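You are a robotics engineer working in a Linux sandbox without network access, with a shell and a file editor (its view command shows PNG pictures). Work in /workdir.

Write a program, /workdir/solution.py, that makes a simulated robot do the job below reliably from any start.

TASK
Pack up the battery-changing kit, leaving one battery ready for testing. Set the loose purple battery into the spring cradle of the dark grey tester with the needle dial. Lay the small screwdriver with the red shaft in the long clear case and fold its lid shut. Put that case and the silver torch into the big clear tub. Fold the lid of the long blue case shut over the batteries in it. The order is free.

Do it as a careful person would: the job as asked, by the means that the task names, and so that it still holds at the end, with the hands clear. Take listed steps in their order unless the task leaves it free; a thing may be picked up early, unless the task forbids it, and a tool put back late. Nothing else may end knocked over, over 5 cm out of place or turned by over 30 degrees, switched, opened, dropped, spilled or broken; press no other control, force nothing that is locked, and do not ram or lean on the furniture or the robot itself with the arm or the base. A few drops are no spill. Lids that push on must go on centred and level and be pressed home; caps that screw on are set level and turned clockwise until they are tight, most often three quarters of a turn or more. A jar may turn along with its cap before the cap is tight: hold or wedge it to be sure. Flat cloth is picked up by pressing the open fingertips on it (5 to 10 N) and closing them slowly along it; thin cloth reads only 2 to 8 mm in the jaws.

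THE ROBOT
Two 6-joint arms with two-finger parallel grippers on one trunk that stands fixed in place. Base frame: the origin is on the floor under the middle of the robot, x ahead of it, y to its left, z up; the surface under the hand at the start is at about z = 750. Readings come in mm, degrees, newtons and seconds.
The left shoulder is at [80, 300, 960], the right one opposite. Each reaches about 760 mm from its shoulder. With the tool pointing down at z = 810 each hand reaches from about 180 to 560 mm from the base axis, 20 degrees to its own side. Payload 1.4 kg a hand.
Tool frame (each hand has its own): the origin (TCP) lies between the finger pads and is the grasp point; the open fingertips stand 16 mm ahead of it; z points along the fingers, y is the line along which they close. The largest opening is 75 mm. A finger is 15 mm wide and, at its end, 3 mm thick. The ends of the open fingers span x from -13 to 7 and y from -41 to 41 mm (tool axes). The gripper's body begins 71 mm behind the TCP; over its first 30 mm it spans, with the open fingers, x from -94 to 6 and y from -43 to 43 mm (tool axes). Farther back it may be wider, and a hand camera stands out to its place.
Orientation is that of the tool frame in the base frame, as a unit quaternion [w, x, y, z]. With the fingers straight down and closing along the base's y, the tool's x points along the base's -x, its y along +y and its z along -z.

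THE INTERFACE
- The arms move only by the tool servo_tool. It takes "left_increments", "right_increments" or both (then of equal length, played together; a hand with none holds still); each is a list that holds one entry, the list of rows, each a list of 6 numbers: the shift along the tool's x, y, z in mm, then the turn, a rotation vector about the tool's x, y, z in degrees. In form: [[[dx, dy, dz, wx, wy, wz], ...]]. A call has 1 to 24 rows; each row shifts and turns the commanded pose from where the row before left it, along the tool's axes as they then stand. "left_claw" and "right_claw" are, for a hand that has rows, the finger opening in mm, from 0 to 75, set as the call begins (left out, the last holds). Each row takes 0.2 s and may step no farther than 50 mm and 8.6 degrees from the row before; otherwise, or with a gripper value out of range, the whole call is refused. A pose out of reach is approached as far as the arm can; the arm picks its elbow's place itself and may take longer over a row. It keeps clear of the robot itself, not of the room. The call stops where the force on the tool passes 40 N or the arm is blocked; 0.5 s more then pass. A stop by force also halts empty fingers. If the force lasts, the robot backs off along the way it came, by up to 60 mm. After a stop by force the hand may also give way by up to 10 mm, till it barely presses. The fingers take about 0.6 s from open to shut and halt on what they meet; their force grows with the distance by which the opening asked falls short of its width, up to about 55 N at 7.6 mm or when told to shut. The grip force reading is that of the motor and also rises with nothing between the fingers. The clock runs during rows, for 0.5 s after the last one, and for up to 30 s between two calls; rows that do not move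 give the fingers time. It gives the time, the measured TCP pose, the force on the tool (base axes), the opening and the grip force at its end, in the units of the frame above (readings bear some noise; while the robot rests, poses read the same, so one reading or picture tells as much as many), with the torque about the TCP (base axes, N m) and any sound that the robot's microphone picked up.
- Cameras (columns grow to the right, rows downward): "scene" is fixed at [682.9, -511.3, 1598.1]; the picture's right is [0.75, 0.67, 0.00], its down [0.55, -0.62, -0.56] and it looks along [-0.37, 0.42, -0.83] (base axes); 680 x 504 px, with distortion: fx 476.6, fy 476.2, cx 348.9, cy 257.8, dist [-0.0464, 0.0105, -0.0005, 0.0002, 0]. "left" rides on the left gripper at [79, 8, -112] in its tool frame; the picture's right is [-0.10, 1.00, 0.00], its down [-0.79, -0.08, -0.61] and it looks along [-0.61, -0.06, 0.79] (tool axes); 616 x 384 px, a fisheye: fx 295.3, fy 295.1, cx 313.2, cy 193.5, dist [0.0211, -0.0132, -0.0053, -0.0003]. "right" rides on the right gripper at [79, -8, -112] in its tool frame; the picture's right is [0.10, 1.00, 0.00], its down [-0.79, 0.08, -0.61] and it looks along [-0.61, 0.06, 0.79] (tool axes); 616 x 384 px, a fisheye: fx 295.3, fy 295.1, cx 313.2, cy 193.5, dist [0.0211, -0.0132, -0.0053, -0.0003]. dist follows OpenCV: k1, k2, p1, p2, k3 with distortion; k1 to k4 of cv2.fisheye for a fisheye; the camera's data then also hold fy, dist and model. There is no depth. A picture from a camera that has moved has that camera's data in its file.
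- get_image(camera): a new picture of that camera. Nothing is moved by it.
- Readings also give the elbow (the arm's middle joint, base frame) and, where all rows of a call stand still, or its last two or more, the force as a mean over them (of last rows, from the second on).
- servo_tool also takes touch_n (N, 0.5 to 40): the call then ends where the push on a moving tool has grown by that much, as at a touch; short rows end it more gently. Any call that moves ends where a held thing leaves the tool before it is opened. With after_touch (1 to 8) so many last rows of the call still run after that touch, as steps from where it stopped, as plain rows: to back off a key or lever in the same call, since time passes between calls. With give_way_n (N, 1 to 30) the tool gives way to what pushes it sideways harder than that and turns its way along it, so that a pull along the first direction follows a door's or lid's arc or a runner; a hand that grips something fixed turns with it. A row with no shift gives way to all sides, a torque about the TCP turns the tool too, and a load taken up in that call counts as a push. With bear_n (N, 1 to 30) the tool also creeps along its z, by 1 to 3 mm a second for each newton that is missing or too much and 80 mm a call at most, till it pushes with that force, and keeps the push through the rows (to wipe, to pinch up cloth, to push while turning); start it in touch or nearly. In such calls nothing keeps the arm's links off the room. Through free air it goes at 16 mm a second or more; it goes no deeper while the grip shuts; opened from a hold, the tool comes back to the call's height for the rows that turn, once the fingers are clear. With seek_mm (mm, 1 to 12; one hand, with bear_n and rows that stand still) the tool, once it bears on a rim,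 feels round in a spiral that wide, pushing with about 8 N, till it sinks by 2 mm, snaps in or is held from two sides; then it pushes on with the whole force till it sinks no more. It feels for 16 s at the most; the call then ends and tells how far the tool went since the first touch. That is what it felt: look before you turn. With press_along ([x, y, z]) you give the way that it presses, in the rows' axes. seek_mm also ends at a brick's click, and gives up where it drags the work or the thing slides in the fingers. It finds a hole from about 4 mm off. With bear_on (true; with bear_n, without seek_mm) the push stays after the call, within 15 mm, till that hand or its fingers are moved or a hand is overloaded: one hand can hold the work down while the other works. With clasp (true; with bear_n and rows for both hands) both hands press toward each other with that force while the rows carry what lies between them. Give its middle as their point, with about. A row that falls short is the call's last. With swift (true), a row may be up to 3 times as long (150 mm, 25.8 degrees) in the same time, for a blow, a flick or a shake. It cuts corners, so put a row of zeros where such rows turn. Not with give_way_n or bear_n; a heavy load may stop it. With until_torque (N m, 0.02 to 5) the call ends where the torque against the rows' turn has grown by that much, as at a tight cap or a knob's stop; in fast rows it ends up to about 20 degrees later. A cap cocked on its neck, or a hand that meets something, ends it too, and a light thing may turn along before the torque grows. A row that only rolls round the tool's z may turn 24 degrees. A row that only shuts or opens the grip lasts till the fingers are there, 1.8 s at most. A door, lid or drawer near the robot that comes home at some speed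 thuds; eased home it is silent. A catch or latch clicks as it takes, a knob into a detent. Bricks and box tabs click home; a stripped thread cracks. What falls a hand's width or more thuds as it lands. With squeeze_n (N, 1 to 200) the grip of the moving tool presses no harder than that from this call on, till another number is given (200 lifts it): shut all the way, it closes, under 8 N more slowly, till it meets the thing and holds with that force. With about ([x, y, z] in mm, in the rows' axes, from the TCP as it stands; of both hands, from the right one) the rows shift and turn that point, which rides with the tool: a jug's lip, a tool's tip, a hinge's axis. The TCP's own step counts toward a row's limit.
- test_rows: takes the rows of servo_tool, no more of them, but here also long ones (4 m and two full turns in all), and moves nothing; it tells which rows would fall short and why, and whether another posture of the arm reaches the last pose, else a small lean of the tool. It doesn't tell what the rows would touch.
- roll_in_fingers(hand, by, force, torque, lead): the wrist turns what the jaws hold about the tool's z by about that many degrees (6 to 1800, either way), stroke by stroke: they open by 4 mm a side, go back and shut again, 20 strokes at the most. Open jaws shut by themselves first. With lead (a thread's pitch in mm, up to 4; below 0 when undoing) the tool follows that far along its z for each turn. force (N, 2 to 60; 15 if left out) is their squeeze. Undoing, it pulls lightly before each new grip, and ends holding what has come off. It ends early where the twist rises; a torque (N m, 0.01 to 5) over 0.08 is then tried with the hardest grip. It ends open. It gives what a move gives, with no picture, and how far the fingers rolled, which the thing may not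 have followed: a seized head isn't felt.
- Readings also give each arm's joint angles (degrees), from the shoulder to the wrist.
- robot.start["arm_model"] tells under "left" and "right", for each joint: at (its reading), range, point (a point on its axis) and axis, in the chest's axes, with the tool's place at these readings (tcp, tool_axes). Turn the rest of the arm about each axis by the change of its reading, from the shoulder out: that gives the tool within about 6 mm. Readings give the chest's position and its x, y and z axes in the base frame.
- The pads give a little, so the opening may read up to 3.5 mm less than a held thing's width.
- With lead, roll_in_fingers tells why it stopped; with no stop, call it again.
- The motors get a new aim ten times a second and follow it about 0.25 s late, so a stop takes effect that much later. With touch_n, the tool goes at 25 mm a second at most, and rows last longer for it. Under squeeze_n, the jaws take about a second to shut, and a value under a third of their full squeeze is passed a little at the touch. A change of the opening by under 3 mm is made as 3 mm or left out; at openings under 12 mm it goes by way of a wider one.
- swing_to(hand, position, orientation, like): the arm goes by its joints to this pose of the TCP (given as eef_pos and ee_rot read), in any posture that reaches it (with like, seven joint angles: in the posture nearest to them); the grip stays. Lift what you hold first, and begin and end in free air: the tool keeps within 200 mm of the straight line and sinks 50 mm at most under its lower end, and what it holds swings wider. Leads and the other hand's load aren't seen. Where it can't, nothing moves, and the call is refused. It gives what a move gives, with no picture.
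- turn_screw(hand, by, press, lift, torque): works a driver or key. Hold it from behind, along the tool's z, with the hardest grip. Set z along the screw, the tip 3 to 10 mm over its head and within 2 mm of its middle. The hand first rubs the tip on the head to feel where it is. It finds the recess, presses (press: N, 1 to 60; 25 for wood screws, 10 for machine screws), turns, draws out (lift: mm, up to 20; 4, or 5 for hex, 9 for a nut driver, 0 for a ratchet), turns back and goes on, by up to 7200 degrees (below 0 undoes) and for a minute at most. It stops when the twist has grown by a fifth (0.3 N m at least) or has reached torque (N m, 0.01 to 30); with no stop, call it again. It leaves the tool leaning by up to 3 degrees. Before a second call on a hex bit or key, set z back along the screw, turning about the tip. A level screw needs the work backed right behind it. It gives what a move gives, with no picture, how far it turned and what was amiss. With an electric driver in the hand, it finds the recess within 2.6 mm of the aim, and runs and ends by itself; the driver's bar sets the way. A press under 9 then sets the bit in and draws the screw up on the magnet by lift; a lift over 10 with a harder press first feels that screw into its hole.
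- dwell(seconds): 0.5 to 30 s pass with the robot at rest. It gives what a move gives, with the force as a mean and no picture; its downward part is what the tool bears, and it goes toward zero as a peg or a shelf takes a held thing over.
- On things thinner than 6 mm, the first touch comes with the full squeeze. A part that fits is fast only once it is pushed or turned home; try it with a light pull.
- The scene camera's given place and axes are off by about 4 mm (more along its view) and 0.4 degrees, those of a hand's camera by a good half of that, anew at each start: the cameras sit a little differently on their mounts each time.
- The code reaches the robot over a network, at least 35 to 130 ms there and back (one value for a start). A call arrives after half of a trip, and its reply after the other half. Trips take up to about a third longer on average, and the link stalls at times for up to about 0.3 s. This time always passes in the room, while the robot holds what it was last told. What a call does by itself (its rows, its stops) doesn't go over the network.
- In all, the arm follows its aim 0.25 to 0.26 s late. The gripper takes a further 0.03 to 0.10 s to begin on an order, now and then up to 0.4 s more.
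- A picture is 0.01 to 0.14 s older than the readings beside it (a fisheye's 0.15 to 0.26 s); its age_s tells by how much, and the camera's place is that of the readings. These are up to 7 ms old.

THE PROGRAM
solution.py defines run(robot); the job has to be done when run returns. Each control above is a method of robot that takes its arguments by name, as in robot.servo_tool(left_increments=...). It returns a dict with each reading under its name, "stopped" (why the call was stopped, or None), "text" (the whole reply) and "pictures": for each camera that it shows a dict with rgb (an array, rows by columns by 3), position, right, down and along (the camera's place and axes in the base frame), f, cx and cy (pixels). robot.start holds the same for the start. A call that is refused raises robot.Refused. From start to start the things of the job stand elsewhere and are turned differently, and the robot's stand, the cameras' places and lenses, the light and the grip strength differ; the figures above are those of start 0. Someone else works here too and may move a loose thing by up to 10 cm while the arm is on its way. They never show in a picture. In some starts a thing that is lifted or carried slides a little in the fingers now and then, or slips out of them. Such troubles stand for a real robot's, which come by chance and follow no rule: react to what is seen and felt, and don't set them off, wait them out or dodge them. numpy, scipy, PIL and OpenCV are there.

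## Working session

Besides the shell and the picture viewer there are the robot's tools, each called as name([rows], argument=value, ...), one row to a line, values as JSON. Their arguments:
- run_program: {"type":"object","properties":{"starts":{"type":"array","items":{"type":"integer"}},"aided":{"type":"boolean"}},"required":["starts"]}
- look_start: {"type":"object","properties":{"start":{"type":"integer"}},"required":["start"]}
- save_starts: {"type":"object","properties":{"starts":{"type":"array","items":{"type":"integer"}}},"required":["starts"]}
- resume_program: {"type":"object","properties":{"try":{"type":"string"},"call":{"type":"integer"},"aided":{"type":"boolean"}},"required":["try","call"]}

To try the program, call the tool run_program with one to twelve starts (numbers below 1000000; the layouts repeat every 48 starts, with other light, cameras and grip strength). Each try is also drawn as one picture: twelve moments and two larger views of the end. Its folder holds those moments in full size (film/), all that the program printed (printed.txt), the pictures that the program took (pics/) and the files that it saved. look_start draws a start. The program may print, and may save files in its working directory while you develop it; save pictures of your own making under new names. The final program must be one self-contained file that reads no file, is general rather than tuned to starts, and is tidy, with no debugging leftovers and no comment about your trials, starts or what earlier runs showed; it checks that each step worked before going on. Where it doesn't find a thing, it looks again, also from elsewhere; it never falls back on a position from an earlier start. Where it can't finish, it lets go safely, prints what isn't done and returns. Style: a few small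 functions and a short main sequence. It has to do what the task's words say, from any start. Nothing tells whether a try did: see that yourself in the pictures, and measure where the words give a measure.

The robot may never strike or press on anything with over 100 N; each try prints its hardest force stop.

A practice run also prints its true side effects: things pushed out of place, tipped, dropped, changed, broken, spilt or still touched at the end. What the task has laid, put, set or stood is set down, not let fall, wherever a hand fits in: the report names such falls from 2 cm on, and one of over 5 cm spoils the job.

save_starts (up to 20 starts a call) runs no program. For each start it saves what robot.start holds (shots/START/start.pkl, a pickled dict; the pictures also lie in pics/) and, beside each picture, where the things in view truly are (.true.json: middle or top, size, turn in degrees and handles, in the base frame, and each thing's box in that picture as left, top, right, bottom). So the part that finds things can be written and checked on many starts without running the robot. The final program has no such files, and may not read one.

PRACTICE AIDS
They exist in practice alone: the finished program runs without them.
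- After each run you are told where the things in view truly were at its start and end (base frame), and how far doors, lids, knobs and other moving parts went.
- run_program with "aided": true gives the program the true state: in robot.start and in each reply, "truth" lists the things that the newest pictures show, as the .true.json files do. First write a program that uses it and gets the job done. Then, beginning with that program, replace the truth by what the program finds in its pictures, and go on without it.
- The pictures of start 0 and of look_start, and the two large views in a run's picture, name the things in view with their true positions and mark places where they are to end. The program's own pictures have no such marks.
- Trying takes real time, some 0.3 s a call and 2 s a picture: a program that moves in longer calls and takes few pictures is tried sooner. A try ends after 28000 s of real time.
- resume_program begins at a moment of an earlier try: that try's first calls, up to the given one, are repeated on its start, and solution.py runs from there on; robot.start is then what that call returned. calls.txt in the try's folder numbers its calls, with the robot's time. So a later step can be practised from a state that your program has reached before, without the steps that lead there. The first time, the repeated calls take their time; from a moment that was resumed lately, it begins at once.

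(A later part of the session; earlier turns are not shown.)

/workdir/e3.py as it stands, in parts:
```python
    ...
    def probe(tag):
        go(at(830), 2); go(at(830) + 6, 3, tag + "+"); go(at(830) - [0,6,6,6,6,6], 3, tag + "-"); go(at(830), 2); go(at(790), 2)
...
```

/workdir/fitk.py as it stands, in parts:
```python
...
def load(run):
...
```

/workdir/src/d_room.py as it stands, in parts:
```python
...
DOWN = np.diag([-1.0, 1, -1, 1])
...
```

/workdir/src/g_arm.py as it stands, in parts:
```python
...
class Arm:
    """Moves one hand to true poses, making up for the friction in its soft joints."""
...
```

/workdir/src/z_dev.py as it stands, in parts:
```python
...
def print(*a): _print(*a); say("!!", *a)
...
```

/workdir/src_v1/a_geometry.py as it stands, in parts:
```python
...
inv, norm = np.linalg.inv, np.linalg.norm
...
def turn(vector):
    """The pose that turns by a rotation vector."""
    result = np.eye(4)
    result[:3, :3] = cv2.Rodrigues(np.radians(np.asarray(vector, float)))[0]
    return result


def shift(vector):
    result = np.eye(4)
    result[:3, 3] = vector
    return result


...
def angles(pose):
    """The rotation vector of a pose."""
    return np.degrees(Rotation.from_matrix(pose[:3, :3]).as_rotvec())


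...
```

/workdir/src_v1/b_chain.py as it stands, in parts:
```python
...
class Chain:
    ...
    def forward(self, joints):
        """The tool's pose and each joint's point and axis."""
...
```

```bash
cd /workdir && cat src/z_dev.py build.py fake.py lg.sh par.sh dev.py t31.py
```

```text
# ---- dev hooks
import pickle, time, traceback, os
np.set_printoptions(precision=1, suppress=True, linewidth=220)
LOG, SHOTS, CALLS = open("log.txt", "w"), [], [0]
_print = print
def say(*a): _print(*a, file=LOG, flush=True)
def print(*a): _print(*a); say("!!", *a)
def short(p): return "(%.1f %.1f %.1f)" % tuple(p[:3, 3])
class Spy:
    def __init__(s, robot): s.r, s.start, s.Refused, s.truth, s.t = robot, robot.start, robot.Refused, None, 0
    def __getattr__(s, n):
        def f(**k):
            r = getattr(s.r, n)(**k); CALLS[0] += 1; s.truth = r.get("truth", s.truth); s.t = r.get("t", s.t); return r
        return f
def wrap(owner, name, after):
    d = owner if isinstance(owner, dict) else None
    old = d[name] if d is not None else getattr(owner, name)
    def new(*a, **k):
        t = time.process_time(); r = old(*a, **k); after(r, time.process_time() - t, *a, **k); return r
    new.__name__ = name
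    if d is not None: d[name] = new
    else: setattr(owner, name, new)
def watch(truth):
    return ["%s %s" % (t["name"][:9], "%s y%s ft%s" % (t["centre"], t["yaw"], t["foot_top_z"]) if "foot_top_z" in t else t["now"] if "now" in t else "%s y%s" % (t.get("top"), t.get("yaw")))
            for t in truth or [] if t["name"] in DEV.get("watch", [])]
TRUE = {"screwdriver": ("small screwdriver", 7), "torch": ("torch", 22), "battery": ("doubtful battery", 7), "clear case": ("clear case", 9.5)}
def in_hand(s, truth):
    if not s.held: return []
    name, z = TRUE[s.held.name]
    t = [t for t in truth or [] if t["name"] == name and "centre" in t]
    if not t: return []
    mine = s.pose @ s.hold @ shift((z - s.held.grasp.height) * Z); t = t[0]
    return ["inhand %s yaw %.0f span %.0f/%.0f" % (apply(inv(mine), t["centre"]), (t["yaw"] - heading(mine[:3, 0]) + 90) % 180 - 90, np.ptp(t["foot_top_z"]), np.ptp(apply(mine, s.held.kind.bulk)[:, 2]))]
_note = Arm.note
def note(s, reply):
    _note(s, reply)
    if hasattr(s, "aim"):
        extra = [l for l in reply["text"].splitlines() if not l.startswith(("left_", "right_", "t:", "chest", "truth")) and l.strip() and "joints allow" not in l]
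        extra += watch(reply.get("truth")) + in_hand(s, reply.get("truth"))
        p = s.pose
        say("  #%d t%.1f %s" % (CALLS[0], reply["t"], s.side[0]), short(p), "z", p[:3, 2] * 100, "F", np.array(reply[s.side + "_contact_force"]), "gap", s.gap, reply[s.side + "_gripper_force"], " | ".join(extra)[:300])
Arm.note = note
wrap(Arm, "settle", lambda r, t, s, goal, **k: say("   settled", difference(s.pose, goal), "lag", (s.aim - s.motors).round(2)))
def _shot(v, t, b, arm=None):
    SHOTS.append(dict(view=v, call=CALLS[0], side=arm and arm.side, truth=b.robot.truth, gap=arm and arm.gap, held=arm and arm.held and arm.held.name, hold=arm and arm.hold,
                      things={x.name: x.pose for x in b.things}))
    for old in SHOTS[:-1]: freeze(old, keep=True)
def freeze(d, keep=False):
    v = d.get("view")
    if v is not None:
        d.update(lens=v.lens, pose=v.pose, links=v.links, own=v.own_error, errors=v.chain and v.chain.errors.copy())
        if not keep or v.grain is not None: d.pop("view")
wrap(Bench, "picture", _shot)
wrap(Bench, "overlook", lambda v, t, b: say("   scene %d" % (len(SHOTS) - 1)))
wrap(Bench, "look", lambda v, t, b, arm=None: say("   look %d (#%d) own" % (len(SHOTS) - 1, CALLS[0]), v.own_error.round(2).tolist(), "matches", sum(len(m) for k, m in b.calibration.matches.items() if v in k), "%.1fs" % t, *watch(b.robot.truth)))
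wrap(globals(), "search", lambda r, t, kind, views, area, base, hints=(): say("   search", [n for n, k in globals().items() if k is kind][:1], short(r.pose), "yaw %.1f agree %.2f vis %.1f" % (heading(r.pose[:3, 0]), r.agreement, r.visible), "moved", difference(r.pose, hints[0])[[0, 1, 5]] if len(hints) else "", "%.1fs" % t))
def _route(r): return "NONE" if not r else "cost %.1f" % r.cost + ("" if r.goal is None else " goal " + short(r.goal) + " x %s z %s" % (r.goal[:3, 0] * 100, r.goal[:3, 2] * 100))
_approach = approach
def approach(bench, arm, thing, route, *a, **k):
    say(" approach", arm.side, thing and thing.name, "holding", arm.held and arm.held.name, _route(route)); return _approach(bench, arm, thing, route, *a, **k)
def save_state(bench, name):
    robot = bench.robot; C = bench.calibration
    ix = {v: i for i, v in enumerate(C.views)}
    state = dict(call=CALLS[0], chains=[vars(a.chain) for a in bench.arms],
                 arms=[dict(aim=a.aim, way_out=a.way_out, held=a.held and a.held.name, hold=a.hold) for a in bench.arms],
                 views=[(v.lens, v.chain and C.chains.index(v.chain), v.links, v.own_error, v.pose, np.packbits(v.clear > 0)) for v in C.views], n=len(C.survey),
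                 matches={(ix[a], ix[b]): m for (a, b), m in C.matches.items()}, area=bench.area, at_work=bench.at_work and bench.at_work.side,
                 things={t.name: (t.pose, t.known, [n for n, k in globals().items() if k is t.kind][0]) for t in bench.things})
    pickle.dump(state, open("state_%s.pkl" % name, "wb")); say("== state", name, "at call", CALLS[0])
def load_state(robot, path):
    st = pickle.load(open(path, "rb")); CALLS[0] = st["call"]
    bench = Bench.__new__(Bench); _init = Chain.__init__
    chains = dict(zip(("left", "right"), st["chains"]))
    Chain.__init__ = lambda s, start, side: vars(s).update(chains[side])
    bench.__init__(robot); Chain.__init__ = _init
    bench.things = [t for t in bench.things if t.name in st["things"]]
    for t in bench.things: t.pose, t.known, k = st["things"][t.name]; t.kind = globals()[k]; t.known = bool(t.known)
    for a, d in zip(bench.arms, st["arms"]):
        a.aim, a.way_out = d["aim"], d["way_out"]; a.take(next((t for t in bench.things if t.name == d["held"]), None), d["hold"])
    C = bench.calibration = Calibration.__new__(Calibration); C.chains = [a.chain for a in bench.arms]; C.views = []
    for lens, c, links, own, pose, clear in st["views"]:
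        v = View(lens); v.chain, v.links, v.own_error, v.pose = None if c is None else C.chains[c], links, own, pose
        v.clear = np.float32(np.unpackbits(clear)[:v.red.size].reshape(v.red.shape)); map_grain(v); C.views.append(v)
    C.survey = C.views[:st["n"]]; C.matches = {(C.views[i], C.views[j]): m for (i, j), m in st["matches"].items()}
    bench.area = st["area"]; bench.at_work = next((a for a in bench.arms if a.side == st["at_work"]), None)
    return bench
_attempt = attempt
def attempt(bench, step, *a, **k):
    if DEV.get("states"): save_state(bench, step.__name__)
    say("==", step.__name__, "t", bench.robot.t, "call", CALLS[0]); return _attempt(bench, step, *a, **k)
_run = run
def run(robot):
    robot = Spy(robot)
    try:
        if DEV.get("steps"):
            if DEV.get("resume"): bench = load_state(robot, DEV["resume"])
            else: bench = Bench(robot); bench.survey()
            for name in DEV["steps"]: attempt(bench, globals()[name], DEV.get("tries", 2))
        else: _run(robot)
    except Exception: print(traceback.format_exc())
    finally:
        for d in SHOTS: freeze(d)
        pickle.dump((robot.start, SHOTS), open("shots.pkl", "wb")); say("end t", robot.t, "cpu", time.process_time())
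import glob,sys
parts=[open(f).read().strip('\n') for f in sorted(glob.glob('/workdir/src/[a-y]_*.py'))]
s='\n\n\n'.join(parts)+'\n'
if sys.argv[1:]!=['final']:
    s+='\n\nDEV = %s\n'%(sys.argv[1] if sys.argv[1:] else '{}')+open('/workdir/src/z_dev.py').read()
    for f in sys.argv[2:]: s+='\n'+open(f).read()
open('/workdir/solution.py','w').write(s); compile(s,'solution.py','exec'); print(s.count('\n'),'lines')
# a kinematic stand-in for the robot with perfect perception, to shake out code errors and plans
exec(open("dev.py").read())
class Fake:
    class Refused(Exception): pass
    def __init__(s,n):
        s.start=start(n); s.k={h:Chain(s.start,h) for h in ('left','right')}; s.q={h:k.home.copy() for h,k in s.k.items()}; s.gap={h:75 for h in s.k}; s.t=0; s.calls=0; s.bench=None
    def servo_tool(s,**k):
        r={'stopped':None,'text':''}; s.calls+=1
        for h,c in s.k.items():
            if h+'_increments' in k:
                rows=k[h+'_increments'][0]; assert 1<=len(rows)<=24; s.t+=0.2*len(rows)+0.6; p=c.forward(s.q[h])[0]
                for row in rows:
                    assert norm(row[:3])<=50 and norm(row[3:])<=8.6
                    p=p@step_pose(np.array(row)); s.q[h],miss=c.inverse(p,s.q[h])
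                    if miss>3: print('   short',h,round(miss),s.q[h])
                if h+'_claw' in k:
                    s.gap[h]=k[h+'_claw']
                    if 'squeeze_n' in k: s.gap[h]=s.width
            p=c.forward(s.q[h])[0]; x=Rotation.from_matrix(p[:3,:3]).as_quat()
            r.update({h+'_eef_pos':p[:3,3],h+'_ee_rot':[x[3],*x[:3]],h+'_joint angles':np.insert(s.q[h],2,0),h+'_finger_gap':s.gap[h],h+'_contact_force':[0,0,0],h+'_gripper_force':0})
        r['t']=s.t; return r
Arm.FRICTION=Arm.FRICTION*0
Bench.look=Bench.overlook=lambda s,arm=None:None
say=lambda *a:0
fit_outline=lambda kind,*a:Sighting(None,any(kind is k for k in (CLEAR_SHUT,BLUE_SHUT)),1)
_press=press
press=lambda *a:min(_press(*a),-4)
Thing.find=lambda s,*a,**k:True
_pick=pick
def pick(bench,thing,plan): bench.robot.width=thing.grasp.width; PICKS.append('%s:%s'%(thing.name[:5],plan.arm.side[0])); _pick(bench,thing,plan)
if __name__=='__main__':
  for n in (range(int(sys.argv[1]),48,2) if len(sys.argv)==2 else map(int,sys.argv[2:])):
    r=Fake(n); b=Bench(r); T=truth(n); PICKS=[]; t=time.time()
    for th,nm in zip(b.things,('small screwdriver','torch','doubtful battery','clear case','blue case','tester cradle','clear plastic tub')): th.pose=truepose(T[nm]); th.known=True
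    for a in b.arms: a.chain.errors[16]=-1
    e=b.tester.pose[0,3]-369; b.area=(e,-720),(e+600,620)
    for a in b.arms:
        for l in [*b.LOOKOUTS,b.PARKED]: a.swing(l)
    t0=r.t; ok=[attempt(b,st,1) for st in STEPS]
    print(n,'ok' if all(ok) else ok,PICKS,'sim %.0f+%.0f calls %d cpu %.1f'%(t0,r.t-t0,r.calls,time.time()-t),flush=True)
# compact log view: lg.sh run from to
sed -n "${2:-1},${3:-9999}p" runs/$1/log.txt | sed -E -e 's/tester cr/T/g; s/\.0\b//g; s/ +/ /g; s/\[ /[/g; s/ lag \[[^]]*\]//; s/ own \[[^]]*\]//; s/ [0-9.]+s$//; s/\. / /g; s/\.\]/]/g' | cut -c1-${W:-210}
export OMP_NUM_THREADS=1 OPENBLAS_NUM_THREADS=1
timeout 550 python3 $1 0 > o1.txt 2>&1 & timeout 550 python3 $1 1 > o2.txt 2>&1; wait; sort -n -s o1.txt o2.txt
import glob,pickle,time,sys,json
for f in sorted(glob.glob('/workdir/src/[a-y]_*.py')): exec(compile(open(f).read(),f,'exec'))
from mont import mont
np.set_printoptions(precision=2,suppress=True,linewidth=200)
def bright(i,g=0.7): return np.clip(255*(i/255.)**g,0,255).astype(np.uint8)[...,::-1].copy()
def old_views(run):
    st,sc,log=pickle.load(open(run+'/log.pkl','rb'))
    ch={h:Chain(st,h) for h in ('left','right')}; V=[View(sc['pictures']['scene'])]
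    for h,r,p,c in log:
        k=ch[h]; q,_=k.inverse(camera_pose(p)@inv(k.mount),np.array(r[h+'_joint angles'])[k.used]); qc,_=k.inverse(c,q)
        V.append(View(p,k,q+k.sag(q)-k.PLAY*np.tanh((qc-q)/0.1))); V[-1].q=q; V[-1].lag=qc-q
    return st,list(ch.values()),V
import geo
from tr import truth,start
def onplane(v,uv,z): return geo.onplane(v.lens,v.pose,uv,z)
def button(v,c):
    uv=v.project(np.array(c,float)); H,W=v.red.shape
    if not(10<uv[0]<W-10 and 10<uv[1]<H-10): return None
    m=((v.blue<-0.45)&(v.light>-0.5)).astype(np.uint8); n,l,s,ce=cv2.connectedComponentsWithStats(m)
    ok=[i for i in range(1,n) if s[i,4]>6 and norm(onplane(v,ce[i],c[2])-c)<40]
    if not ok: return None
    i=max(ok,key=lambda i:-v.blue[l==i].min())
    return (onplane(v,ce[i],c[2]-1)-c)[:2]
def calibrated(run):
    st,ch,V=old_views(run); [find_fingertips(k,[v for v in V if v.chain is k][:6]) for k in ch]; C=Calibration(ch,V); return st,ch,V,C
def plane(v,F,xs,ys,z,img=None):
    P=apply(F,lattice(xs,ys,[z])).reshape(len(xs),len(ys),3)
    return sample(v.rgb if img is None else img,v.project(P))
def loadposes(f):
    V=[]
    for l,p in pickle.load(open(f,'rb')): V.append(View(l)); V[-1].pose=p
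    return V
def gridded(img,xs,ys,every=5,k=1,lab=10):
    img=np.ascontiguousarray(img); o=img.copy()
    for i,x in enumerate(xs):
        if abs(x/every-round(x/every))<1e-4:
            cv2.line(o,(0,i*k),(o.shape[1],i*k),(0,255,0),1)
            if round(x)%lab==0: cv2.putText(img,'%d'%round(x),(0,i*k+4),0,0.4,(0,255,255),1); cv2.putText(o,'%d'%round(x),(0,i*k+4),0,0.4,(0,255,255),1)
    for j,y in enumerate(ys):
        if abs(y/every-round(y/every))<1e-4:
            cv2.line(o,(j*k,0),(j*k,o.shape[0]),(0,255,0),1)
            if round(y)%lab==0: cv2.putText(img,'%d'%round(y),(j*k-8,10),0,0.4,(0,255,255),1); cv2.putText(o,'%d'%round(y),(j*k-8,10),0,0.4,(0,255,255),1)
    return cv2.addWeighted(img,0.85,o,0.15,0)
def tomo(V,F,axis,along,us,zs,ch=lambda v:np.log(v.rgb.mean(2)+5)):
    acc=0;cnt=0
    for v in V:
        P=lattice(us,along,zs).reshape(len(us),len(along),len(zs),3) if axis=='y' else lattice(along,us,zs).reshape(len(along),len(us),len(zs),3).transpose(1,0,2,3)
        g=sample(ch(v),v.project(apply(F,P)),np.nan); g=np.nanmedian(g,1).astype(np.float32)
        gz,gu=np.gradient(g.T); e=np.hypot(gu,gz)/abs(us[1]-us[0]); ok=np.isfinite(e); acc=acc+np.sqrt(np.nan_to_num(e)); cnt=cnt+ok
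    a=acc/np.maximum(cnt,1); return cv2.cvtColor(np.clip((a-np.percentile(a,5))/(a.max()-np.percentile(a,5))*255,0,255).astype(np.uint8),cv2.COLOR_GRAY2BGR)
def loadviews(run,f):
    st=pickle.load(open(run+'/log.pkl','rb')); ch={h:Chain(st[0],h) for h in ('left','right')}; L=pickle.load(open(f,'rb')); V=[]
    for (l,p),h in zip(L,[None]+[e[0] for e in st[2]]): V.append(View(l,ch.get(h))); V[-1].pose=p
    return V
KINDS={'doubtful battery':BATTERY,'tester cradle':TESTER,'small screwdriver':SCREWDRIVER,'torch':TORCH,'clear plastic tub':TUB,'clear case':CLEAR_OPEN,'blue case':BLUE_OPEN}
def truepose(t): return flat_pose(*t.get('centre',t.get('top'))[:2],t['yaw'])
def drawn(v,kind,pose,size=200,k=3,im=None):
    c=v.project(apply(pose,kind.bulk.mean(0))); P=np.vstack([v.project(apply(pose,outline(v,pose,p[0],96))) for p in kind.parts])
    lo,hi=P.min(0),P.max(0); c=(lo+hi)/2; k=size/(max(hi-lo)+16)
    M=np.array([[k,0,size/2-k*c[0]],[0,k,size/2-k*c[1]]]); im=cv2.warpAffine(bright(v.rgb*(0.6+0.4*v.clear[...,None])),M,(size,size),flags=cv2.INTER_CUBIC)
    for p in P@M[:,:2].T+M[:,2]: cv2.circle(im,tuple(np.int32(p*16)),12,(0,255,0),-1,cv2.LINE_AA,4)
    return im
def shots(run):
    st,S=pickle.load(open(run+'/shots.pkl','rb'))
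    try: ch={h:Chain(st,h) for h in ('left','right')}
    except Exception: s0=start(int(run.split('start')[1])); ch={h:Chain(s0,h) for h in ('left','right')}
    def get(i):
        s=S[i]; k=ch.get(s['side'])
        if k: k.errors=s['errors']
        v=View(s['lens'],k,s['links'],s['gap'] or 0); v.pose=s['pose']; v.shot=s; return v
    return get,S
def tile(ims,n,f='v/a.png'):
    h,w=max(i.shape[0] for i in ims),max(i.shape[1] for i in ims)
    ims=[np.pad(i,((0,h-i.shape[0]),(0,w-i.shape[1]),(0,0))) for i in ims]
    while len(ims)%n: ims.append(ims[0]*0)
    cv2.imwrite(f,np.vstack([np.hstack(ims[i:i+n]) for i in range(0,len(ims),n)]))
from dev import *
st,S=pickle.load(open(sys.argv[1]+'/shots.pkl','rb'))
ims=[]
for i in eval(sys.argv[2]):
    im=bright(S[i]['lens']['rgb'].astype(np.float32))
    im=cv2.resize(im[60:330,150:480],None,fx=2,fy=2,interpolation=cv2.INTER_CUBIC); cv2.putText(im,str(i),(5,25),0,0.8,(0,255,255),2); ims.append(im)
n=3
while len(ims)%n: ims.append(ims[0]*0)
cv2.imwrite('v/a.png',np.vstack([np.hstack(ims[i:i+n]) for i in range(0,len(ims),n)]))
```

```bash
cd /workdir && ls runs/ && grep -n "==" runs/012_start0/log.txt
```

```text
004_start1
005_start0
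005_start12
005_start7
006_start15
007_start20
008_start1
009_start1
010_start1
011_start1
012_start0
012_start1
013_start1
22:== state shut_blue_case at call 25
23:== shut_blue_case t 37.8 call 25
39:== state stow_screwdriver at call 35
40:== stow_screwdriver t 61.4 call 35
75:== state shut_clear_case at call 56
76:== shut_clear_case t 93.5 call 56
93:== state load_battery at call 67
94:== load_battery t 108.1 call 67
154:== state stow_case at call 103
155:== stow_case t 159.4 call 103
226:== state stow_torch at call 151
227:== stow_torch t 225.9 call 151
```

```bash
cd /workdir && bash lg.sh 012_start0 94 154; ls runs/012_start0
```

```text
== load_battery t 108.1 call 67
 approach left battery holding None cost 0.9 goal (593.2 105.1 769) x [-74.5 -55.6 -36.9] z [40.2 6.7 -91.3]
 #68 t112.2 l (549.4 112.4 902.8) z [38.6 6.9 -92 ] F [-1.8 1.2 -2 ] gap 25 0 T [604, 23, 760] y-90
 look 26 (#69) matches 439 0.3s T [604, 23, 760] y-90 T -0
 scene 27
 search ['TUB'] (476.2 -192.6 750) yaw 90.2 agree 0.91 vis 1 moved [3.5 -2.9 -1.2]
 search ['BATTERY'] (597.1 105.2 750) yaw -146.6 agree 0.80 vis 1 moved [-0.3 -0.1 0.6]
 #71 t114.9 l (582 101.7 797.3) z [39.9 7.7 -91.4] F [-6.4 3.1 0.2] gap 25 0 T [604, 23, 760] y-90 | T -0
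 look 28 (#72) matches 117 0.2s T [604, 23, 760] y-90 T -0
 search ['BATTERY'] (597.3 105 750) yaw -146.8 agree 0.78 vis 2 moved [0.1 -0.2 -0.2]
 #73 t116.1 l (579.4 103.2 791.1) z [39.4 7.2 -91.6] F [7.9 -2.8 -0.6] gap 25 0.1 T [604, 23, 760] y-90 | T -0
 #74 t116.8 l (577.9 105.1 793.9) z [39 7.5 -91.8] F [-5.6 2.1 -2.1] gap 25 0.1 T [604, 23, 760] y-90 | T -0
 #75 t117.6 l (582.2 100.1 801.8) z [40.7 6.9 -91.1] F [-1.5 1.4 -1.4] gap 25 0 T [604, 23, 760] y-90 | T -0
 #76 t118.3 l (581.6 103.7 798.1) z [40.5 6.7 -91.2] F [9.9 -3.9 -1 ] gap 25 0 T [604, 23, 760] y-90 | T -0
 settled [0.9 0.1 -0.1 -0.1 -0.2 -0.2]
 #77 t119.7 l (594 103.5 769) z [40.5 6.7 -91.2] F [-1.1 0.5 -0.2] gap 25 0.1 T [604, 23, 760] y-90 | T -0
 #78 t120.5 l (594.1 104.5 769.6) z [40.1 7.2 -91.3] F [2.5 -2.6 1 ] gap 25 0.1 T [604, 23, 760] y-90 | T -0
 settled [0.7 -0.4 -0.2 0.1 0.1 -0.1]
 #79 t121.8 l (591.6 105.4 767.3) z [39.1 7.3 -91.7] F [-7.8 3 1.9] gap 12.9 28.2 T [604, 23, 760] y-90 | T -0
 #80 t124.2 l (552.5 112.2 906.7) z [39.6 6.9 -91.6] F [12.8 -4.7 1.7] gap 12.9 27.7 T [604, 23, 760] y-90 | T -0 | inhand [-6.7 5.2 -3.1] yaw -1 span 17/14
 approach left None holding battery cost 0.2 goal (534.4 115.9 768.3) x [-9.9 -92.7 -36.2] z [22.3 33.4 -91.6]
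 #81 t127 l (528.2 103 907.1) z [22.3 33.1 -91.7] F [-4.2 2.2 -1.3] gap 12.9 28.4 T [604, 23, 760] y-90 | T -0 | inhand [-2.1 6.6 -2.7] yaw -0 span 17/14
 look 29 (#82) matches 471 0.3s T [604, 23, 760] y-90 T -0
 scene 30
 search ['TUB'] (476 -192.5 750) yaw 90.1 agree 0.91 vis 1 moved [3.3 -2.7 -1.3]
 #84 t129.6 l (527.8 105.5 798) z [21.8 33.8 -91.6] F [1 0.2 0.7] gap 12.9 27.4 T [604, 23, 760] y-90 | T -0 | inhand [-0.5 6.3 -2.5] yaw -0 span 17/14
 settled [1 0.8 1 0.2 0.2 0.3]
 #85 t131.2 l (534 114.8 768.4) z [21.7 33 -91.9] F [2.4 -2.2 3.4] gap 12.9 27.5 T [604, 23, 760] y-90 | T -0 | inhand [2.8 5.8 -1.8] yaw -1 span 16/14
 #86 t132 l (534 113.1 769.6) z [22.4 33 -91.7] F [-2.1 0 1.2] gap 12.9 27.7 T [604, 23, 760] y-90 | T -0 | inhand [1.2 5.2 -3 ] yaw -1 span 16/14
 #87 t132.8 l (533.7 113.6 768.8) z [22.2 33 -91.7] F [-0.8 -1.1 1.1] gap 12.9 27.9 T [604, 23, 760] y-90 | T -0 | inhand [0.7 5.6 -2.2] yaw -1 span 16/14
 settled [-0.6 -2.3 0.6 -0.2 0.1 -0.2]
 #88 t133.7 l (532.9 112.6 768.9) z [22.1 33.1 -91.7] F [-4.2 2.5 0.3] gap 12.9 27.8 T [604, 23, 760] y-90 | T -0
 #89 t134.7 l (533.4 113 769.8) z [22.2 32.9 -91.8] F [-4.7 2.6 0.2] gap 18.7 0 T [604, 23, 760] y-90 | T -0
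 #90 t137.2 l (530.1 104.5 912.4) z [23.2 32.8 -91.6] F [-6.9 3.8 -1.3] gap 18.7 0 T [604, 23, 760] y-90 | T -0
 look 31 (#91) matches 536 0.3s T [604, 23, 760] y-90 T -0
 search ['BATTERY'] (535.3 119.3 750) yaw -100.9 agree 0.88 vis 1 moved [-1.1 1.6 -0.7]
 approach left battery holding None cost 0 goal (536.7 126.8 767.6) x [16 83.3 -53 ] z [-10 -52 -84.8]
 #92 t143.3 l (502.6 158 903.3) z [-9.8 -47.3 -87.6] F [-12.4 2.1 -2.6] gap 25 0.1 T [604, 23, 760] y-90 | T -0
 #93 t144.6 l (511.4 154.5 901.6) z [-10.7 -51.6 -85 ] F [-0.3 -0.8 -0.2] gap 25 0.1 T [604, 23, 760] y-90 | T -0
 look 32 (#94) matches 143 0.2s T [604, 23, 760] y-90
 scene 33
 search ['TUB'] (476.4 -192.1 750) yaw 89.7 agree 0.71 vis 1.6 moved [3.7 -2.3 -1.7]
 search ['BATTERY'] (539.1 137.4 750) yaw 79 agree 1.00 vis 0.4 moved [3.9 18.1 179.9]
!! load_battery: the battery has been moved
 approach left battery holding None cost 0 goal (538.9 136.4 769.5) x [-19.1 -98.2 0 ] z [0 0 -100]
 #96 t151 l (508.9 143.9 907.6) z [-0.4 -1 -100 ] F [-9.4 4.5 -1.6] gap 25 0.2 T [604, 23, 760] y-90
 #97 t152.1 l (512.2 145 906.6) z [-0 0.2 -100 ] F [-5.3 1.6 -1.3] gap 25 0.1 T [604, 23, 760] y-90
 look 34 (#98) matches 510 0.3s T [604, 23, 760] y-90 T -0
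 scene 35
 search ['TUB'] (476.2 -192.5 750) yaw 90.1 agree 0.91 vis 1 moved [3.6 -2.7 -1.3]
 search ['BATTERY'] (535.3 119.7 750) yaw -101 agree 0.94 vis 1 moved [-3.8 -17.7 -180 ]
!! load_battery: the battery has been moved
 approach left battery holding None cost 0 goal (536.8 127.2 767.6) x [16.2 83.2 -53 ] z [-10.1 -52 -84.8]
 #100 t158.3 l (509.4 155.7 902.7) z [-10.4 -51.4 -85.1] F [-5.6 0.6 -0.3] gap 25 0 T [604, 23, 760] y-90 | T -0
 #101 t159.4 l (510.4 154.5 901.1) z [-11 -52 -84.7] F [-6 0 -0.7] gap 25 0.1 T [604, 23, 760] y-90 | T -0
 look 36 (#102) matches 158 0.2s T [604, 23, 760] y-90
 scene 37
 search ['TUB'] (476.1 -192 750) yaw 89.8 agree 0.69 vis 1.6 moved [3.4 -2.2 -1.6]
 search ['BATTERY'] (539.1 137.5 750) yaw 79.8 agree 1.00 vis 0.3 moved [3.8 17.9 -179.2]
!! load_battery: the battery has been moved
== state stow_case at call 103
calls.txt
film
film.png
log.txt
pics
printed.txt
shots.pkl
solution.py
state_load_battery.pkl
state_shut_blue_case.pkl
state_shut_clear_case.pkl
state_stow_case.pkl
state_stow_screwdriver.pkl
state_stow_torch.pkl
```

```bash
cd /workdir && bash lg.sh 012_start0 226 400
```

```text
== state stow_torch at call 151
== stow_torch t 225.9 call 151
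 approach right torch holding None cost 0 goal (277.6 -248.9 770) x [25.7 96.6 0 ] z [0 0 -100]
 #152 t230.4 r (277.1 -249.8 908.8) z [0.8 -0.3 -100 ] F [1.7 0.2 0 ] gap 46 0.1 T [604, 23, 760] y-90
 look 50 (#153) matches 38 0.2s T [604, 23, 760] y-90
 scene 51
 search ['TUB'] (475 -191.5 750) yaw 88.8 agree 0.66 vis 1.5 moved [-1 0.7 -3 ]
 search ['TORCH'] (271.3 -270.7 750) yaw -105.5 agree 0.62 vis 1 moved [-1.2 -2.5 -0.7]
 #155 t233.2 r (275.4 -252.1 800.4) z [-0.6 -0.1 -100 ] F [-2.1 1.7 2.7] gap 46 0.1 T [604, 23, 760] y-90
 look 52 (#156) matches 27 0.2s T [604, 23, 760] y-90
 search ['TORCH'] (271.4 -271.4 750) yaw -105.5 agree 0.56 vis 1.8 moved [0.1 -0.7 0 ]
 #157 t234.4 r (276.4 -253.5 801.8) z [-0.2 0.1 -100 ] F [0.2 0.9 -2.3] gap 46 0.1 T [604, 23, 760] y-90
 settled [-0.7 -0.8 -0.5 0 0.2 0.2]
 #158 t235.8 r (275.9 -252.4 768.8) z [-0.6 -0.3 -100 ] F [-0.8 -1.4 2.6] gap 46 0.1 T [604, 23, 760] y-90
 settled [-0.4 -0.9 -0.9 -0.2 0.3 -0.4]
 #159 t237.2 r (276.3 -253.1 767.5) z [-0.5 -0.5 -100 ] F [2 -1.2 2 ] gap 29.6 27 T [604, 23, 760] y-90
 #160 t239.2 r (275.1 -248.3 903.2) z [-0.7 -0.6 -100 ] F [-0.2 -0.4 -4.9] gap 29.6 27.3 T [604, 23, 760] y-90 | inhand [0.9 6.2 0.3] yaw -1 span 44/44
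 approach right tub holding torch cost 0.5 goal (458.9 -252.6 776.5) x [-99.9 -3.2 -0.6] z [1.1 -17.3 -98.5]
 #161 t243.3 r (457.9 -246.7 905.8) z [0.4 -17.1 -98.5] F [-7.2 -1.9 -3.1] gap 29.6 27 T [604, 23, 760] y-90 | inhand [3 -5.9 -0 ] yaw -1 span 51/43
 look 53 (#162) matches 81 0.2s T [604, 23, 760] y-90 T -0
 scene 54
 search ['TUB'] (475.3 -191.6 750) yaw 92.2 agree 0.60 vis 1.1 moved [-0.7 0.5 0.4]
 #164 t245.9 r (456.7 -248.4 802.5) z [0.1 -17.5 -98.5] F [0.5 -0.8 -0.2] gap 29.6 27.4 T [604, 23, 760] y-90 | T -0 | inhand [3.2 -4.4 0.6] yaw -1 span 54/43
 #165 t246.7 r (457.3 -248.1 803.9) z [0.3 -17.7 -98.4] F [5.3 1.1 -2.5] gap 29.6 27.6 T [604, 23, 760] y-90 | T -0 | inhand [2.6 -4.4 -0.9] yaw -1 span 53/43
 #166 t247.4 r (455.8 -247.5 804) z [-0.1 -17.3 -98.5] F [6 0.6 -3.4] gap 29.6 27.5 T [604, 23, 760] y-90 | T -0 | inhand [3 -5 -1] yaw -1 span 54/43
 #167 t248.2 r (457.4 -247.6 804.3) z [0.7 -17.7 -98.4] F [0.1 0.1 -3 ] gap 29.6 27.2 T [604, 23, 760] y-90 | T -0 | inhand [3.5 -4.1 -0.3] yaw -0 span 52/43
 #168 t248.9 r (457.5 -247.3 805.4) z [0.8 -17.3 -98.5] F [1.2 -0.3 -2.6] gap 29.6 26.7 T [604, 23, 760] y-90 | T -0 | inhand [3.5 -4.3 -0.5] yaw -0 span 52/43
 settled [-0.8 -0.3 -2.6 -0.1 0.2 0.1]
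 #169 t250.3 r (456.2 -253 772.1) z [0.1 -17.6 -98.4] F [-0.7 0.5 0.6] gap 29.6 27.6 T [604, 23, 760] y-90 | T -0 | inhand [2.7 -1.7 0.5] yaw -0 span 53/43
 #170 t251.1 r (456.2 -251.4 773.5) z [0.4 -17.4 -98.5] F [-1.4 0.3 -3.3] gap 29.6 26.9 T [604, 23, 760] y-90 | T -0 | inhand [2.8 -3 -1.3] yaw -0 span 53/43
 #171 t252 r (459 -251.7 775.9) z [0.9 -17.2 -98.5] F [7.2 1.4 -4.9] gap 29.6 27.2 T [604, 23, 760] y-90 | T -0 | inhand [2.9 -3.8 -0.9] yaw -0 span 52/43
 settled [0.3 0.6 -0.6 0.1 0.2 -0.1]
 #172 t253 r (458.8 -251.3 774.5) z [0.7 -17 -98.5] F [-2.9 0 -0.8] gap 29.6 28 T [604, 23, 760] y-90 | T -0
 #173 t254.5 r (459.1 -252.2 774.6) z [0.9 -17 -98.5] F [-2.2 0.2 0 ] gap 37.4 0.1 T [604, 23, 760] y-90 | T -0
 #174 t257 r (458.2 -248.3 907.3) z [0.9 -18.1 -98.3] F [0.2 -0.8 -2.4] gap 37.4 0 T [604, 23, 760] y-90 | T -0
 look 55 (#175) matches 89 0.2s T [604, 23, 760] y-90 T -0
 search ['TORCH'] (477.9 -250.6 757) yaw 2.6 agree 0.40 vis 0.9 moved [-0.1 0.5 0.5]
!! stow_torch: the torch is not to be seen where it was laid
 #176 t260.6 r (491.2 -313.9 933.2) z [26.1 0.9 -96.5] F [5 0.9 0.7] gap 74.5 0 T [604, 23, 760] y-90
 look 56 (#177) matches 185 0.2s T [604, 23, 760] y-90
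 #178 t263.1 r (451.5 -160.3 946.2) z [16.2 -13.6 -97.7] F [-5 -3.3 -1.6] gap 74.5 0.1 T [604, 23, 760] y-90
 look 57 (#179) matches 267 0.2s T [604, 23, 760] y-90
 scene 58
 search ['TORCH'] (716.7 606.7 757) yaw -86 agree 0.40 vis 1 moved [238.7 857.7 -88.1]
 #181 t267.2 r (314.7 -366 955.1) z [-14.3 16 -97.7] F [4 -1.5 1 ] gap 74.5 0 T [604, 23, 760] y-90
 look 59 (#182) matches 341 0.3s T [604, 23, 760] y-90
 scene 60
 search ['TORCH'] (716.5 604.5 757) yaw -87.7 agree 0.41 vis 1 moved [238.6 855.5 -89.8]
 #184 t270.5 r (247.8 -275 974) z [-27.3 -5.8 -96 ] F [2.9 0.4 -0.8] gap 74.5 0.1 T [604, 23, 760] y-90
 look 61 (#185) matches 461 0.3s T [604, 23, 760] y-90
 scene 62
 search ['TORCH'] (756.1 629.8 757) yaw -95.5 agree 0.33 vis 0.7 moved [278.2 880.8 -97.6]
 #187 t274.4 r (229.1 -46.6 959.6) z [-21.3 -2 -97.7] F [0.1 -0.2 0.5] gap 74.5 0 T [604, 23, 760] y-90
 look 63 (#188) matches 225 0.2s T [604, 23, 760] y-90
 scene 64
 search ['TORCH'] (756.3 629.1 757) yaw -95.6 agree 0.33 vis 0.7 moved [278.4 880.1 -97.7]
 #190 t280.2 r (187 -587.3 926) z [-1 4.9 -99.9] F [1.6 -3.3 0.6] gap 74.5 0 T [604, 23, 760] y-90
 #191 t284.9 l (228.3 45.4 961.6) z [-21.5 -2.1 -97.6] F [-2.5 1.8 -0.6] gap 74.9 0.1 T [604, 23, 760] y-90
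 look 65 (#192) matches 527 0.3s T [604, 23, 760] y-90
 scene 66
 search ['TORCH'] (756.3 629.5 757) yaw -95.5 agree 0.35 vis 0.7 moved [278.4 880.5 -97.6]
 #194 t288.8 l (454.8 165.2 947.2) z [17.7 10.3 -97.9] F [-5.4 2.1 -1.9] gap 74.9 0.1 T [604, 23, 760] y-90
 look 67 (#195) matches 527 0.3s T [604, 23, 760] y-90
 scene 68
 search ['TORCH'] (756.4 630 757) yaw -95.6 agree 0.34 vis 0.7 moved [278.5 881.1 -97.6]
 #197 t292.2 l (492 320.8 932.4) z [27.9 -1.8 -96 ] F [3.8 -0.4 0.7] gap 74.9 0.1 T [604, 23, 760] y-90
 look 69 (#198) matches 607 0.3s T [604, 23, 760] y-90
 scene 70
 search ['TORCH'] (731.1 624.2 757) yaw 106.7 agree 0.28 vis 0.8 moved [253.1 875.2 104.7]
 #200 t296.5 l (246 274.5 972.3) z [-24.4 2 -96.9] F [4.2 -0.2 0.5] gap 74.9 0.1 T [604, 23, 760] y-90
 look 71 (#201) matches 390 0.3s T [604, 23, 760] y-90
 scene 72
 search ['TORCH'] (770 565.9 757) yaw -23.9 agree 0.30 vis 1.4 moved [292.1 816.9 -26 ]
 #203 t299.9 l (313 372.8 952.4) z [-11 -16.7 -98 ] F [-2 -1.4 -1.2] gap 74.9 0.1 T [604, 23, 760] y-90
 look 73 (#204) matches 471 0.3s T [604, 23, 760] y-90
 scene 74
 search ['TORCH'] (770 565.6 757) yaw -24.1 agree 0.29 vis 1.4 moved [292 816.7 -26.2]
 scene 75
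 search ['TORCH'] (769.7 565.6 757) yaw -23.9 agree 0.28 vis 1.4 moved [291.8 816.6 -26 ]
!! stow_torch: the torch is nowhere to be seen
 #207 t304.7 l (174.7 596.9 926.5) z [1.5 -2.3 -100 ] F [-0.5 -3.3 -0.6] gap 74.9 0.1 T [604, 23, 760] y-90
 #208 t309.7 r (492.9 -311.1 930.2) z [25.5 1.8 -96.7] F [-4.6 -0.6 -1.4] gap 74.5 0.1 T [604, 23, 760] y-90
 look 76 (#209) matches 201 0.3s T [604, 23, 760] y-90
 #210 t312.2 r (452.5 -161.2 946.5) z [16.2 -13.2 -97.8] F [-4.8 -3 -1.4] gap 74.5 0.1 T [604, 23, 760] y-90
 look 77 (#211) matches 302 0.3s T [604, 23, 760] y-90
 scene 78
 search ['TORCH'] (717.1 604.1 757) yaw -88.6 agree 0.45 vis 0.9 moved [239.2 855.1 -90.7]
 #213 t316.4 r (314.7 -364.9 954.4) z [-14.8 16 -97.6] F [3.4 -1.2 -0.2] gap 74.5 0.1 T [604, 23, 760] y-90
 look 79 (#214) matches 391 0.3s T [604, 23, 760] y-90
 scene 80
 search ['TORCH'] (726.6 625.2 757) yaw -72.6 agree 0.39 vis 0.7 moved [248.7 876.3 -74.7]
 #216 t319.8 r (248.9 -274.9 973.7) z [-27.3 -5.9 -96 ] F [3.5 -0.4 -0.2] gap 74.5 0 T [604, 23, 760] y-90
 look 81 (#217) matches 495 0.3s T [604, 23, 760] y-90
 scene 82
 search ['TORCH'] (726.7 625.6 757) yaw -72.7 agree 0.34 vis 1 moved [248.8 876.6 -74.8]
 #219 t323.6 r (228.8 -47.9 960.1) z [-21.3 -2.1 -97.7] F [-2.6 -4.2 -1.1] gap 74.5 0.1 T [604, 23, 760] y-90
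 look 83 (#220) matches 266 0.3s T [604, 23, 760] y-90
 scene 84
 search ['TORCH'] (726.5 625.2 757) yaw -72.6 agree 0.34 vis 1 moved [248.6 876.2 -74.7]
 #222 t329.4 r (186.7 -587.7 925.6) z [-1.1 4.9 -99.9] F [0.9 -3.5 -0.4] gap 74.5 0 T [604, 23, 760] y-90
 #223 t334.1 l (230.9 43.1 962.3) z [-20.6 -2.4 -97.8] F [-1.7 2.8 -0.2] gap 74.9 0 T [604, 23, 760] y-90
 look 85 (#224) matches 607 0.3s T [604, 23, 760] y-90
 scene 86
 search ['TORCH'] (726.5 625 757) yaw -72.6 agree 0.34 vis 1 moved [248.6 876 -74.7]
 #226 t338 l (455.3 164.7 948.5) z [17.7 10.8 -97.8] F [1.8 -1.7 1.8] gap 74.9 0.1 T [604, 23, 760] y-90
 look 87 (#227) matches 538 0.3s T [604, 23, 760] y-90
 scene 88
 search ['TORCH'] (726.7 625.6 757) yaw -72.6 agree 0.32 vis 1 moved [248.8 876.6 -74.7]
 #229 t341.5 l (493.3 320.1 932.3) z [28.8 -1.8 -95.7] F [3.5 -0.9 1.4] gap 74.9 0.1 T [604, 23, 760] y-90
 look 89 (#230) matches 603 0.3s T [604, 23, 760] y-90
 scene 90
 search ['TORCH'] (742.2 547.2 757) yaw 105.9 agree 0.33 vis 1.5 moved [264.3 798.2 103.8]
 #232 t345.8 l (246.2 275.3 972.8) z [-24.7 1.9 -96.9] F [2.6 -0.3 -0.9] gap 74.9 0.1 T [604, 23, 760] y-90
 look 91 (#233) matches 398 0.3s T [604, 23, 760] y-90
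 scene 92
 search ['TORCH'] (774.9 571 757) yaw -19.1 agree 0.29 vis 1.2 moved [297 822 -21.2]
 #235 t349.2 l (313.3 372.3 952.6) z [-11.3 -16.3 -98 ] F [-3 -1.3 -1.1] gap 74.9 0.1 T [604, 23, 760] y-90
 look 93 (#236) matches 473 0.3s T [604, 23, 760] y-90
 scene 94
 search ['TORCH'] (774.8 570.9 757) yaw -19.1 agree 0.30 vis 1.2 moved [296.9 821.9 -21.2]
 scene 95
 search ['TORCH'] (774.8 570.9 757) yaw -19.1 agree 0.30 vis 1.2 moved [296.9 821.9 -21.2]
!! stow_torch: the torch is nowhere to be seen
 #239 t354.1 l (175.2 599.4 927) z [1.3 -1.9 -100 ] F [-0.3 -0.6 0.7] gap 74.9 0.1 T [604, 23, 760] y-90
end t 354.1 cpu 46.917334819
```

```bash
cd /workdir && cat e3.py | head -40; grep -n "out of reach" runs/013_start1/log.txt | head -3 | cut -c1-600
cat > e4.py <<'EOF'
def run(robot):
    out = []
    arm = Arm(robot, "right"); now = arm.chain.forward(arm.motors)[0]
    def row(a, b):
        s = inv(a) @ b; return np.r_[s[:3, 3], angles(s)].tolist()
    for y in (120, 50, -30, -120, -220, -330, -450):
        for yaw in (0, 45, 90, 135, -45, -90):
            for z, lean in ((770, 0), (850, 0), (920, 0), (770, -20)):
                P = [shift([x, y, z]) @ turn(-lean * Y) @ turn(yaw * Z) @ DOWN for x in np.arange(370, 135, -10.0)]
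                rows = [row(a, b) for a, b in zip([now] + P, P)]
                try: r = robot.test_rows(right_increments=[rows]); t = r["text"]
                except robot.Refused as e: t = "refused " + str(e)
                out.append((y, yaw, z, lean, t))
    pickle.dump(out, open("probe.pkl", "wb"))
EOF
python3 build.py "dict()" e4.py
```

```text
def run(robot):
    arm = Arm(robot, "right"); R = []
    def go(q, n=1, tag="", **k):
        rows = arm.rows(arm.aim, q) + [[0.0] * 6] * (n - 1)
        rep = robot.servo_tool(right_increments=[rows], **k); _note(arm, rep); arm.aim = q
        R.append(dict(aim=q, mot=arm.motors, tag=tag, rep={k: v for k, v in rep.items() if k != "pictures"}))
    def at(z, lean=20): return arm.chain.motors_for(leaning(arm.chain, np.array([380, -480, z]), -30, lean))[0]
    go(at(850), 2, right_claw=0.0); go(at(790), 2, "free"); go(at(735), 2, "press")
    rng = np.random.default_rng(0); B = at(730)
    for i in range(24): go(B + rng.uniform(-1, 1, 6) * [1.2, 2, 2.5, 3, 4, 0], 2, "press")
    def probe(tag):
        go(at(830), 2); go(at(830) + 6, 3, tag + "+"); go(at(830) - [0,6,6,6,6,6], 3, tag + "-"); go(at(830), 2); go(at(790), 2)
    probe("base")
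    go(at(700), 1, "touch", touch_n=6); arm.aim = arm.motors; go(arm.aim, 3, "after"); probe("aftertouch")
    pickle.dump(R, open("ramps.pkl", "wb"))
1529 lines
```

run_program(starts=[1], aided=true)

```text
start 1: the program ran to its end; ended at 7 s after 168 calls; force stops 0; side effects: none; picture: runs/014_start1/film.png
truly, at the start (base frame, mm): doubtful battery middle [548.0, 366.0, 757.0], turned 98.0 degrees; tester cradle top [554.0, 212.0, 760.0], turned -90.0 degrees; small screwdriver middle [232.0, 246.0, 757.0], turned 94.0 degrees; clear case top [366.0, 250.0, 754.0], turned 58.0 degrees; clear case lid middle [330.0, 273.0, 804.0], turned to 95.0 degrees (shut 0.0, open 95.0); clear case middle [366.0, 250.0, 759.0], turned 58.0 degrees; clear plastic tub middle [430.0, -5.0, 808.0], turned -90.0 degrees; torch middle [250.0, -3.0, 772.0], turned 90.0 degrees; blue case lid middle [433.0, -275.0, 808.0], turned to 90.0 degrees (shut 0.0, open 95.0); blue case middle [390.0, -275.0, 760.0], turned -90.0 degrees; new battery middle [403.0, -217.0, 761.0], turned 94.0 degrees; new battery middle [386.0, -211.0, 761.0], turned -91.0 degrees; new battery middle [370.0, -209.0, 761.0], turned -88.0 degrees; notebook middle [580.0, -430.0, 756.0], turned -6.0 degrees; remote control middle [562.0, 640.0, 763.0], turned -86.0 degrees; yellow duster middle [473.0, -692.0, 751.0], its own corners [[363.0, -599.0, 751.0], [378.0, -796.0, 752.0], [576.0, -781.0, 752.0], [561.0, -585.0, 752.0]], 100% lying open
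truly, at the end (base frame, mm): doubtful battery middle [548.0, 366.0, 757.0], turned 98.0 degrees; tester cradle top [554.0, 212.0, 760.0], turned -90.0 degrees; small screwdriver middle [232.0, 246.0, 757.0], turned 94.0 degrees; clear case top [366.0, 250.0, 754.0], turned 58.0 degrees; clear case lid middle [330.0, 273.0, 804.0], turned to 95.0 degrees (shut 0.0, open 95.0); clear case middle [366.0, 250.0, 759.0], turned 58.0 degrees; clear plastic tub middle [430.0, -5.0, 808.0], turned -90.0 degrees; torch middle [250.0, -3.0, 772.0], turned 90.0 degrees; blue case lid middle [433.0, -275.0, 808.0], turned to 90.0 degrees (shut 0.0, open 95.0); blue case middle [390.0, -275.0, 760.0], turned -90.0 degrees; new battery middle [403.0, -217.0, 761.0], turned 94.0 degrees; new battery middle [386.0, -211.0, 761.0], turned -91.0 degrees; new battery middle [370.0, -209.0, 761.0], turned -88.0 degrees; notebook middle [580.0, -430.0, 756.0], turned -6.0 degrees; remote control middle [562.0, 640.0, 763.0], turned -86.0 degrees; yellow duster middle [473.0, -692.0, 751.0], its own corners [[363.0, -599.0, 751.0], [378.0, -796.0, 752.0], [576.0, -781.0, 752.0], [561.0, -585.0, 752.0]], 100% lying open
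truly, parts that move: clear case lid turns from 0 (shut) to 95 (open) degrees: 95 at the start, 95 to 95 on the way, 95 at the end; blue case lid turns from 0 (shut) to 95 (open) degrees: 90 at the start, 90 to 90 on the way, 90 at the end
```

```bash
cd /workdir && python3 -c "
import pickle
o=pickle.load(open('runs/014_start1/probe.pkl','rb'))
for k in (0,24,26,27,50): print(o[k][:4], o[k][4][:900]); print()
"
```

```text
(120, 0, 770, 0) right hand would fall short: row 1, 2, 22, 23, 24 (row 1: the arm can't take that pose from this posture; short by 22.0 mm and 0.0 degrees; no clear posture reaches the last pose from here)

(50, 0, 770, 0) right hand would fall short: row 22, 23, 24 (row 22: the arm would meet the robot's body; short by 11.0 mm and 0.0 degrees; no clear posture reaches the last pose from here)

(50, 0, 920, 0) right hand would fall short: row 1, 2 (row 1: joint 4 at its end (1 is at the shoulder); short by 12.0 mm and 0.0 degrees; another posture of the arm reaches the last pose)

(50, 0, 770, -20) right hand would fall short: row 1, 2, 3, 23, 24 (row 1: joint 4 at its end (1 is at the shoulder); short by 35.0 mm and 2.0 degrees; no clear posture reaches the last pose from here)

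(-30, 0, 920, 0) every row is in reach
```

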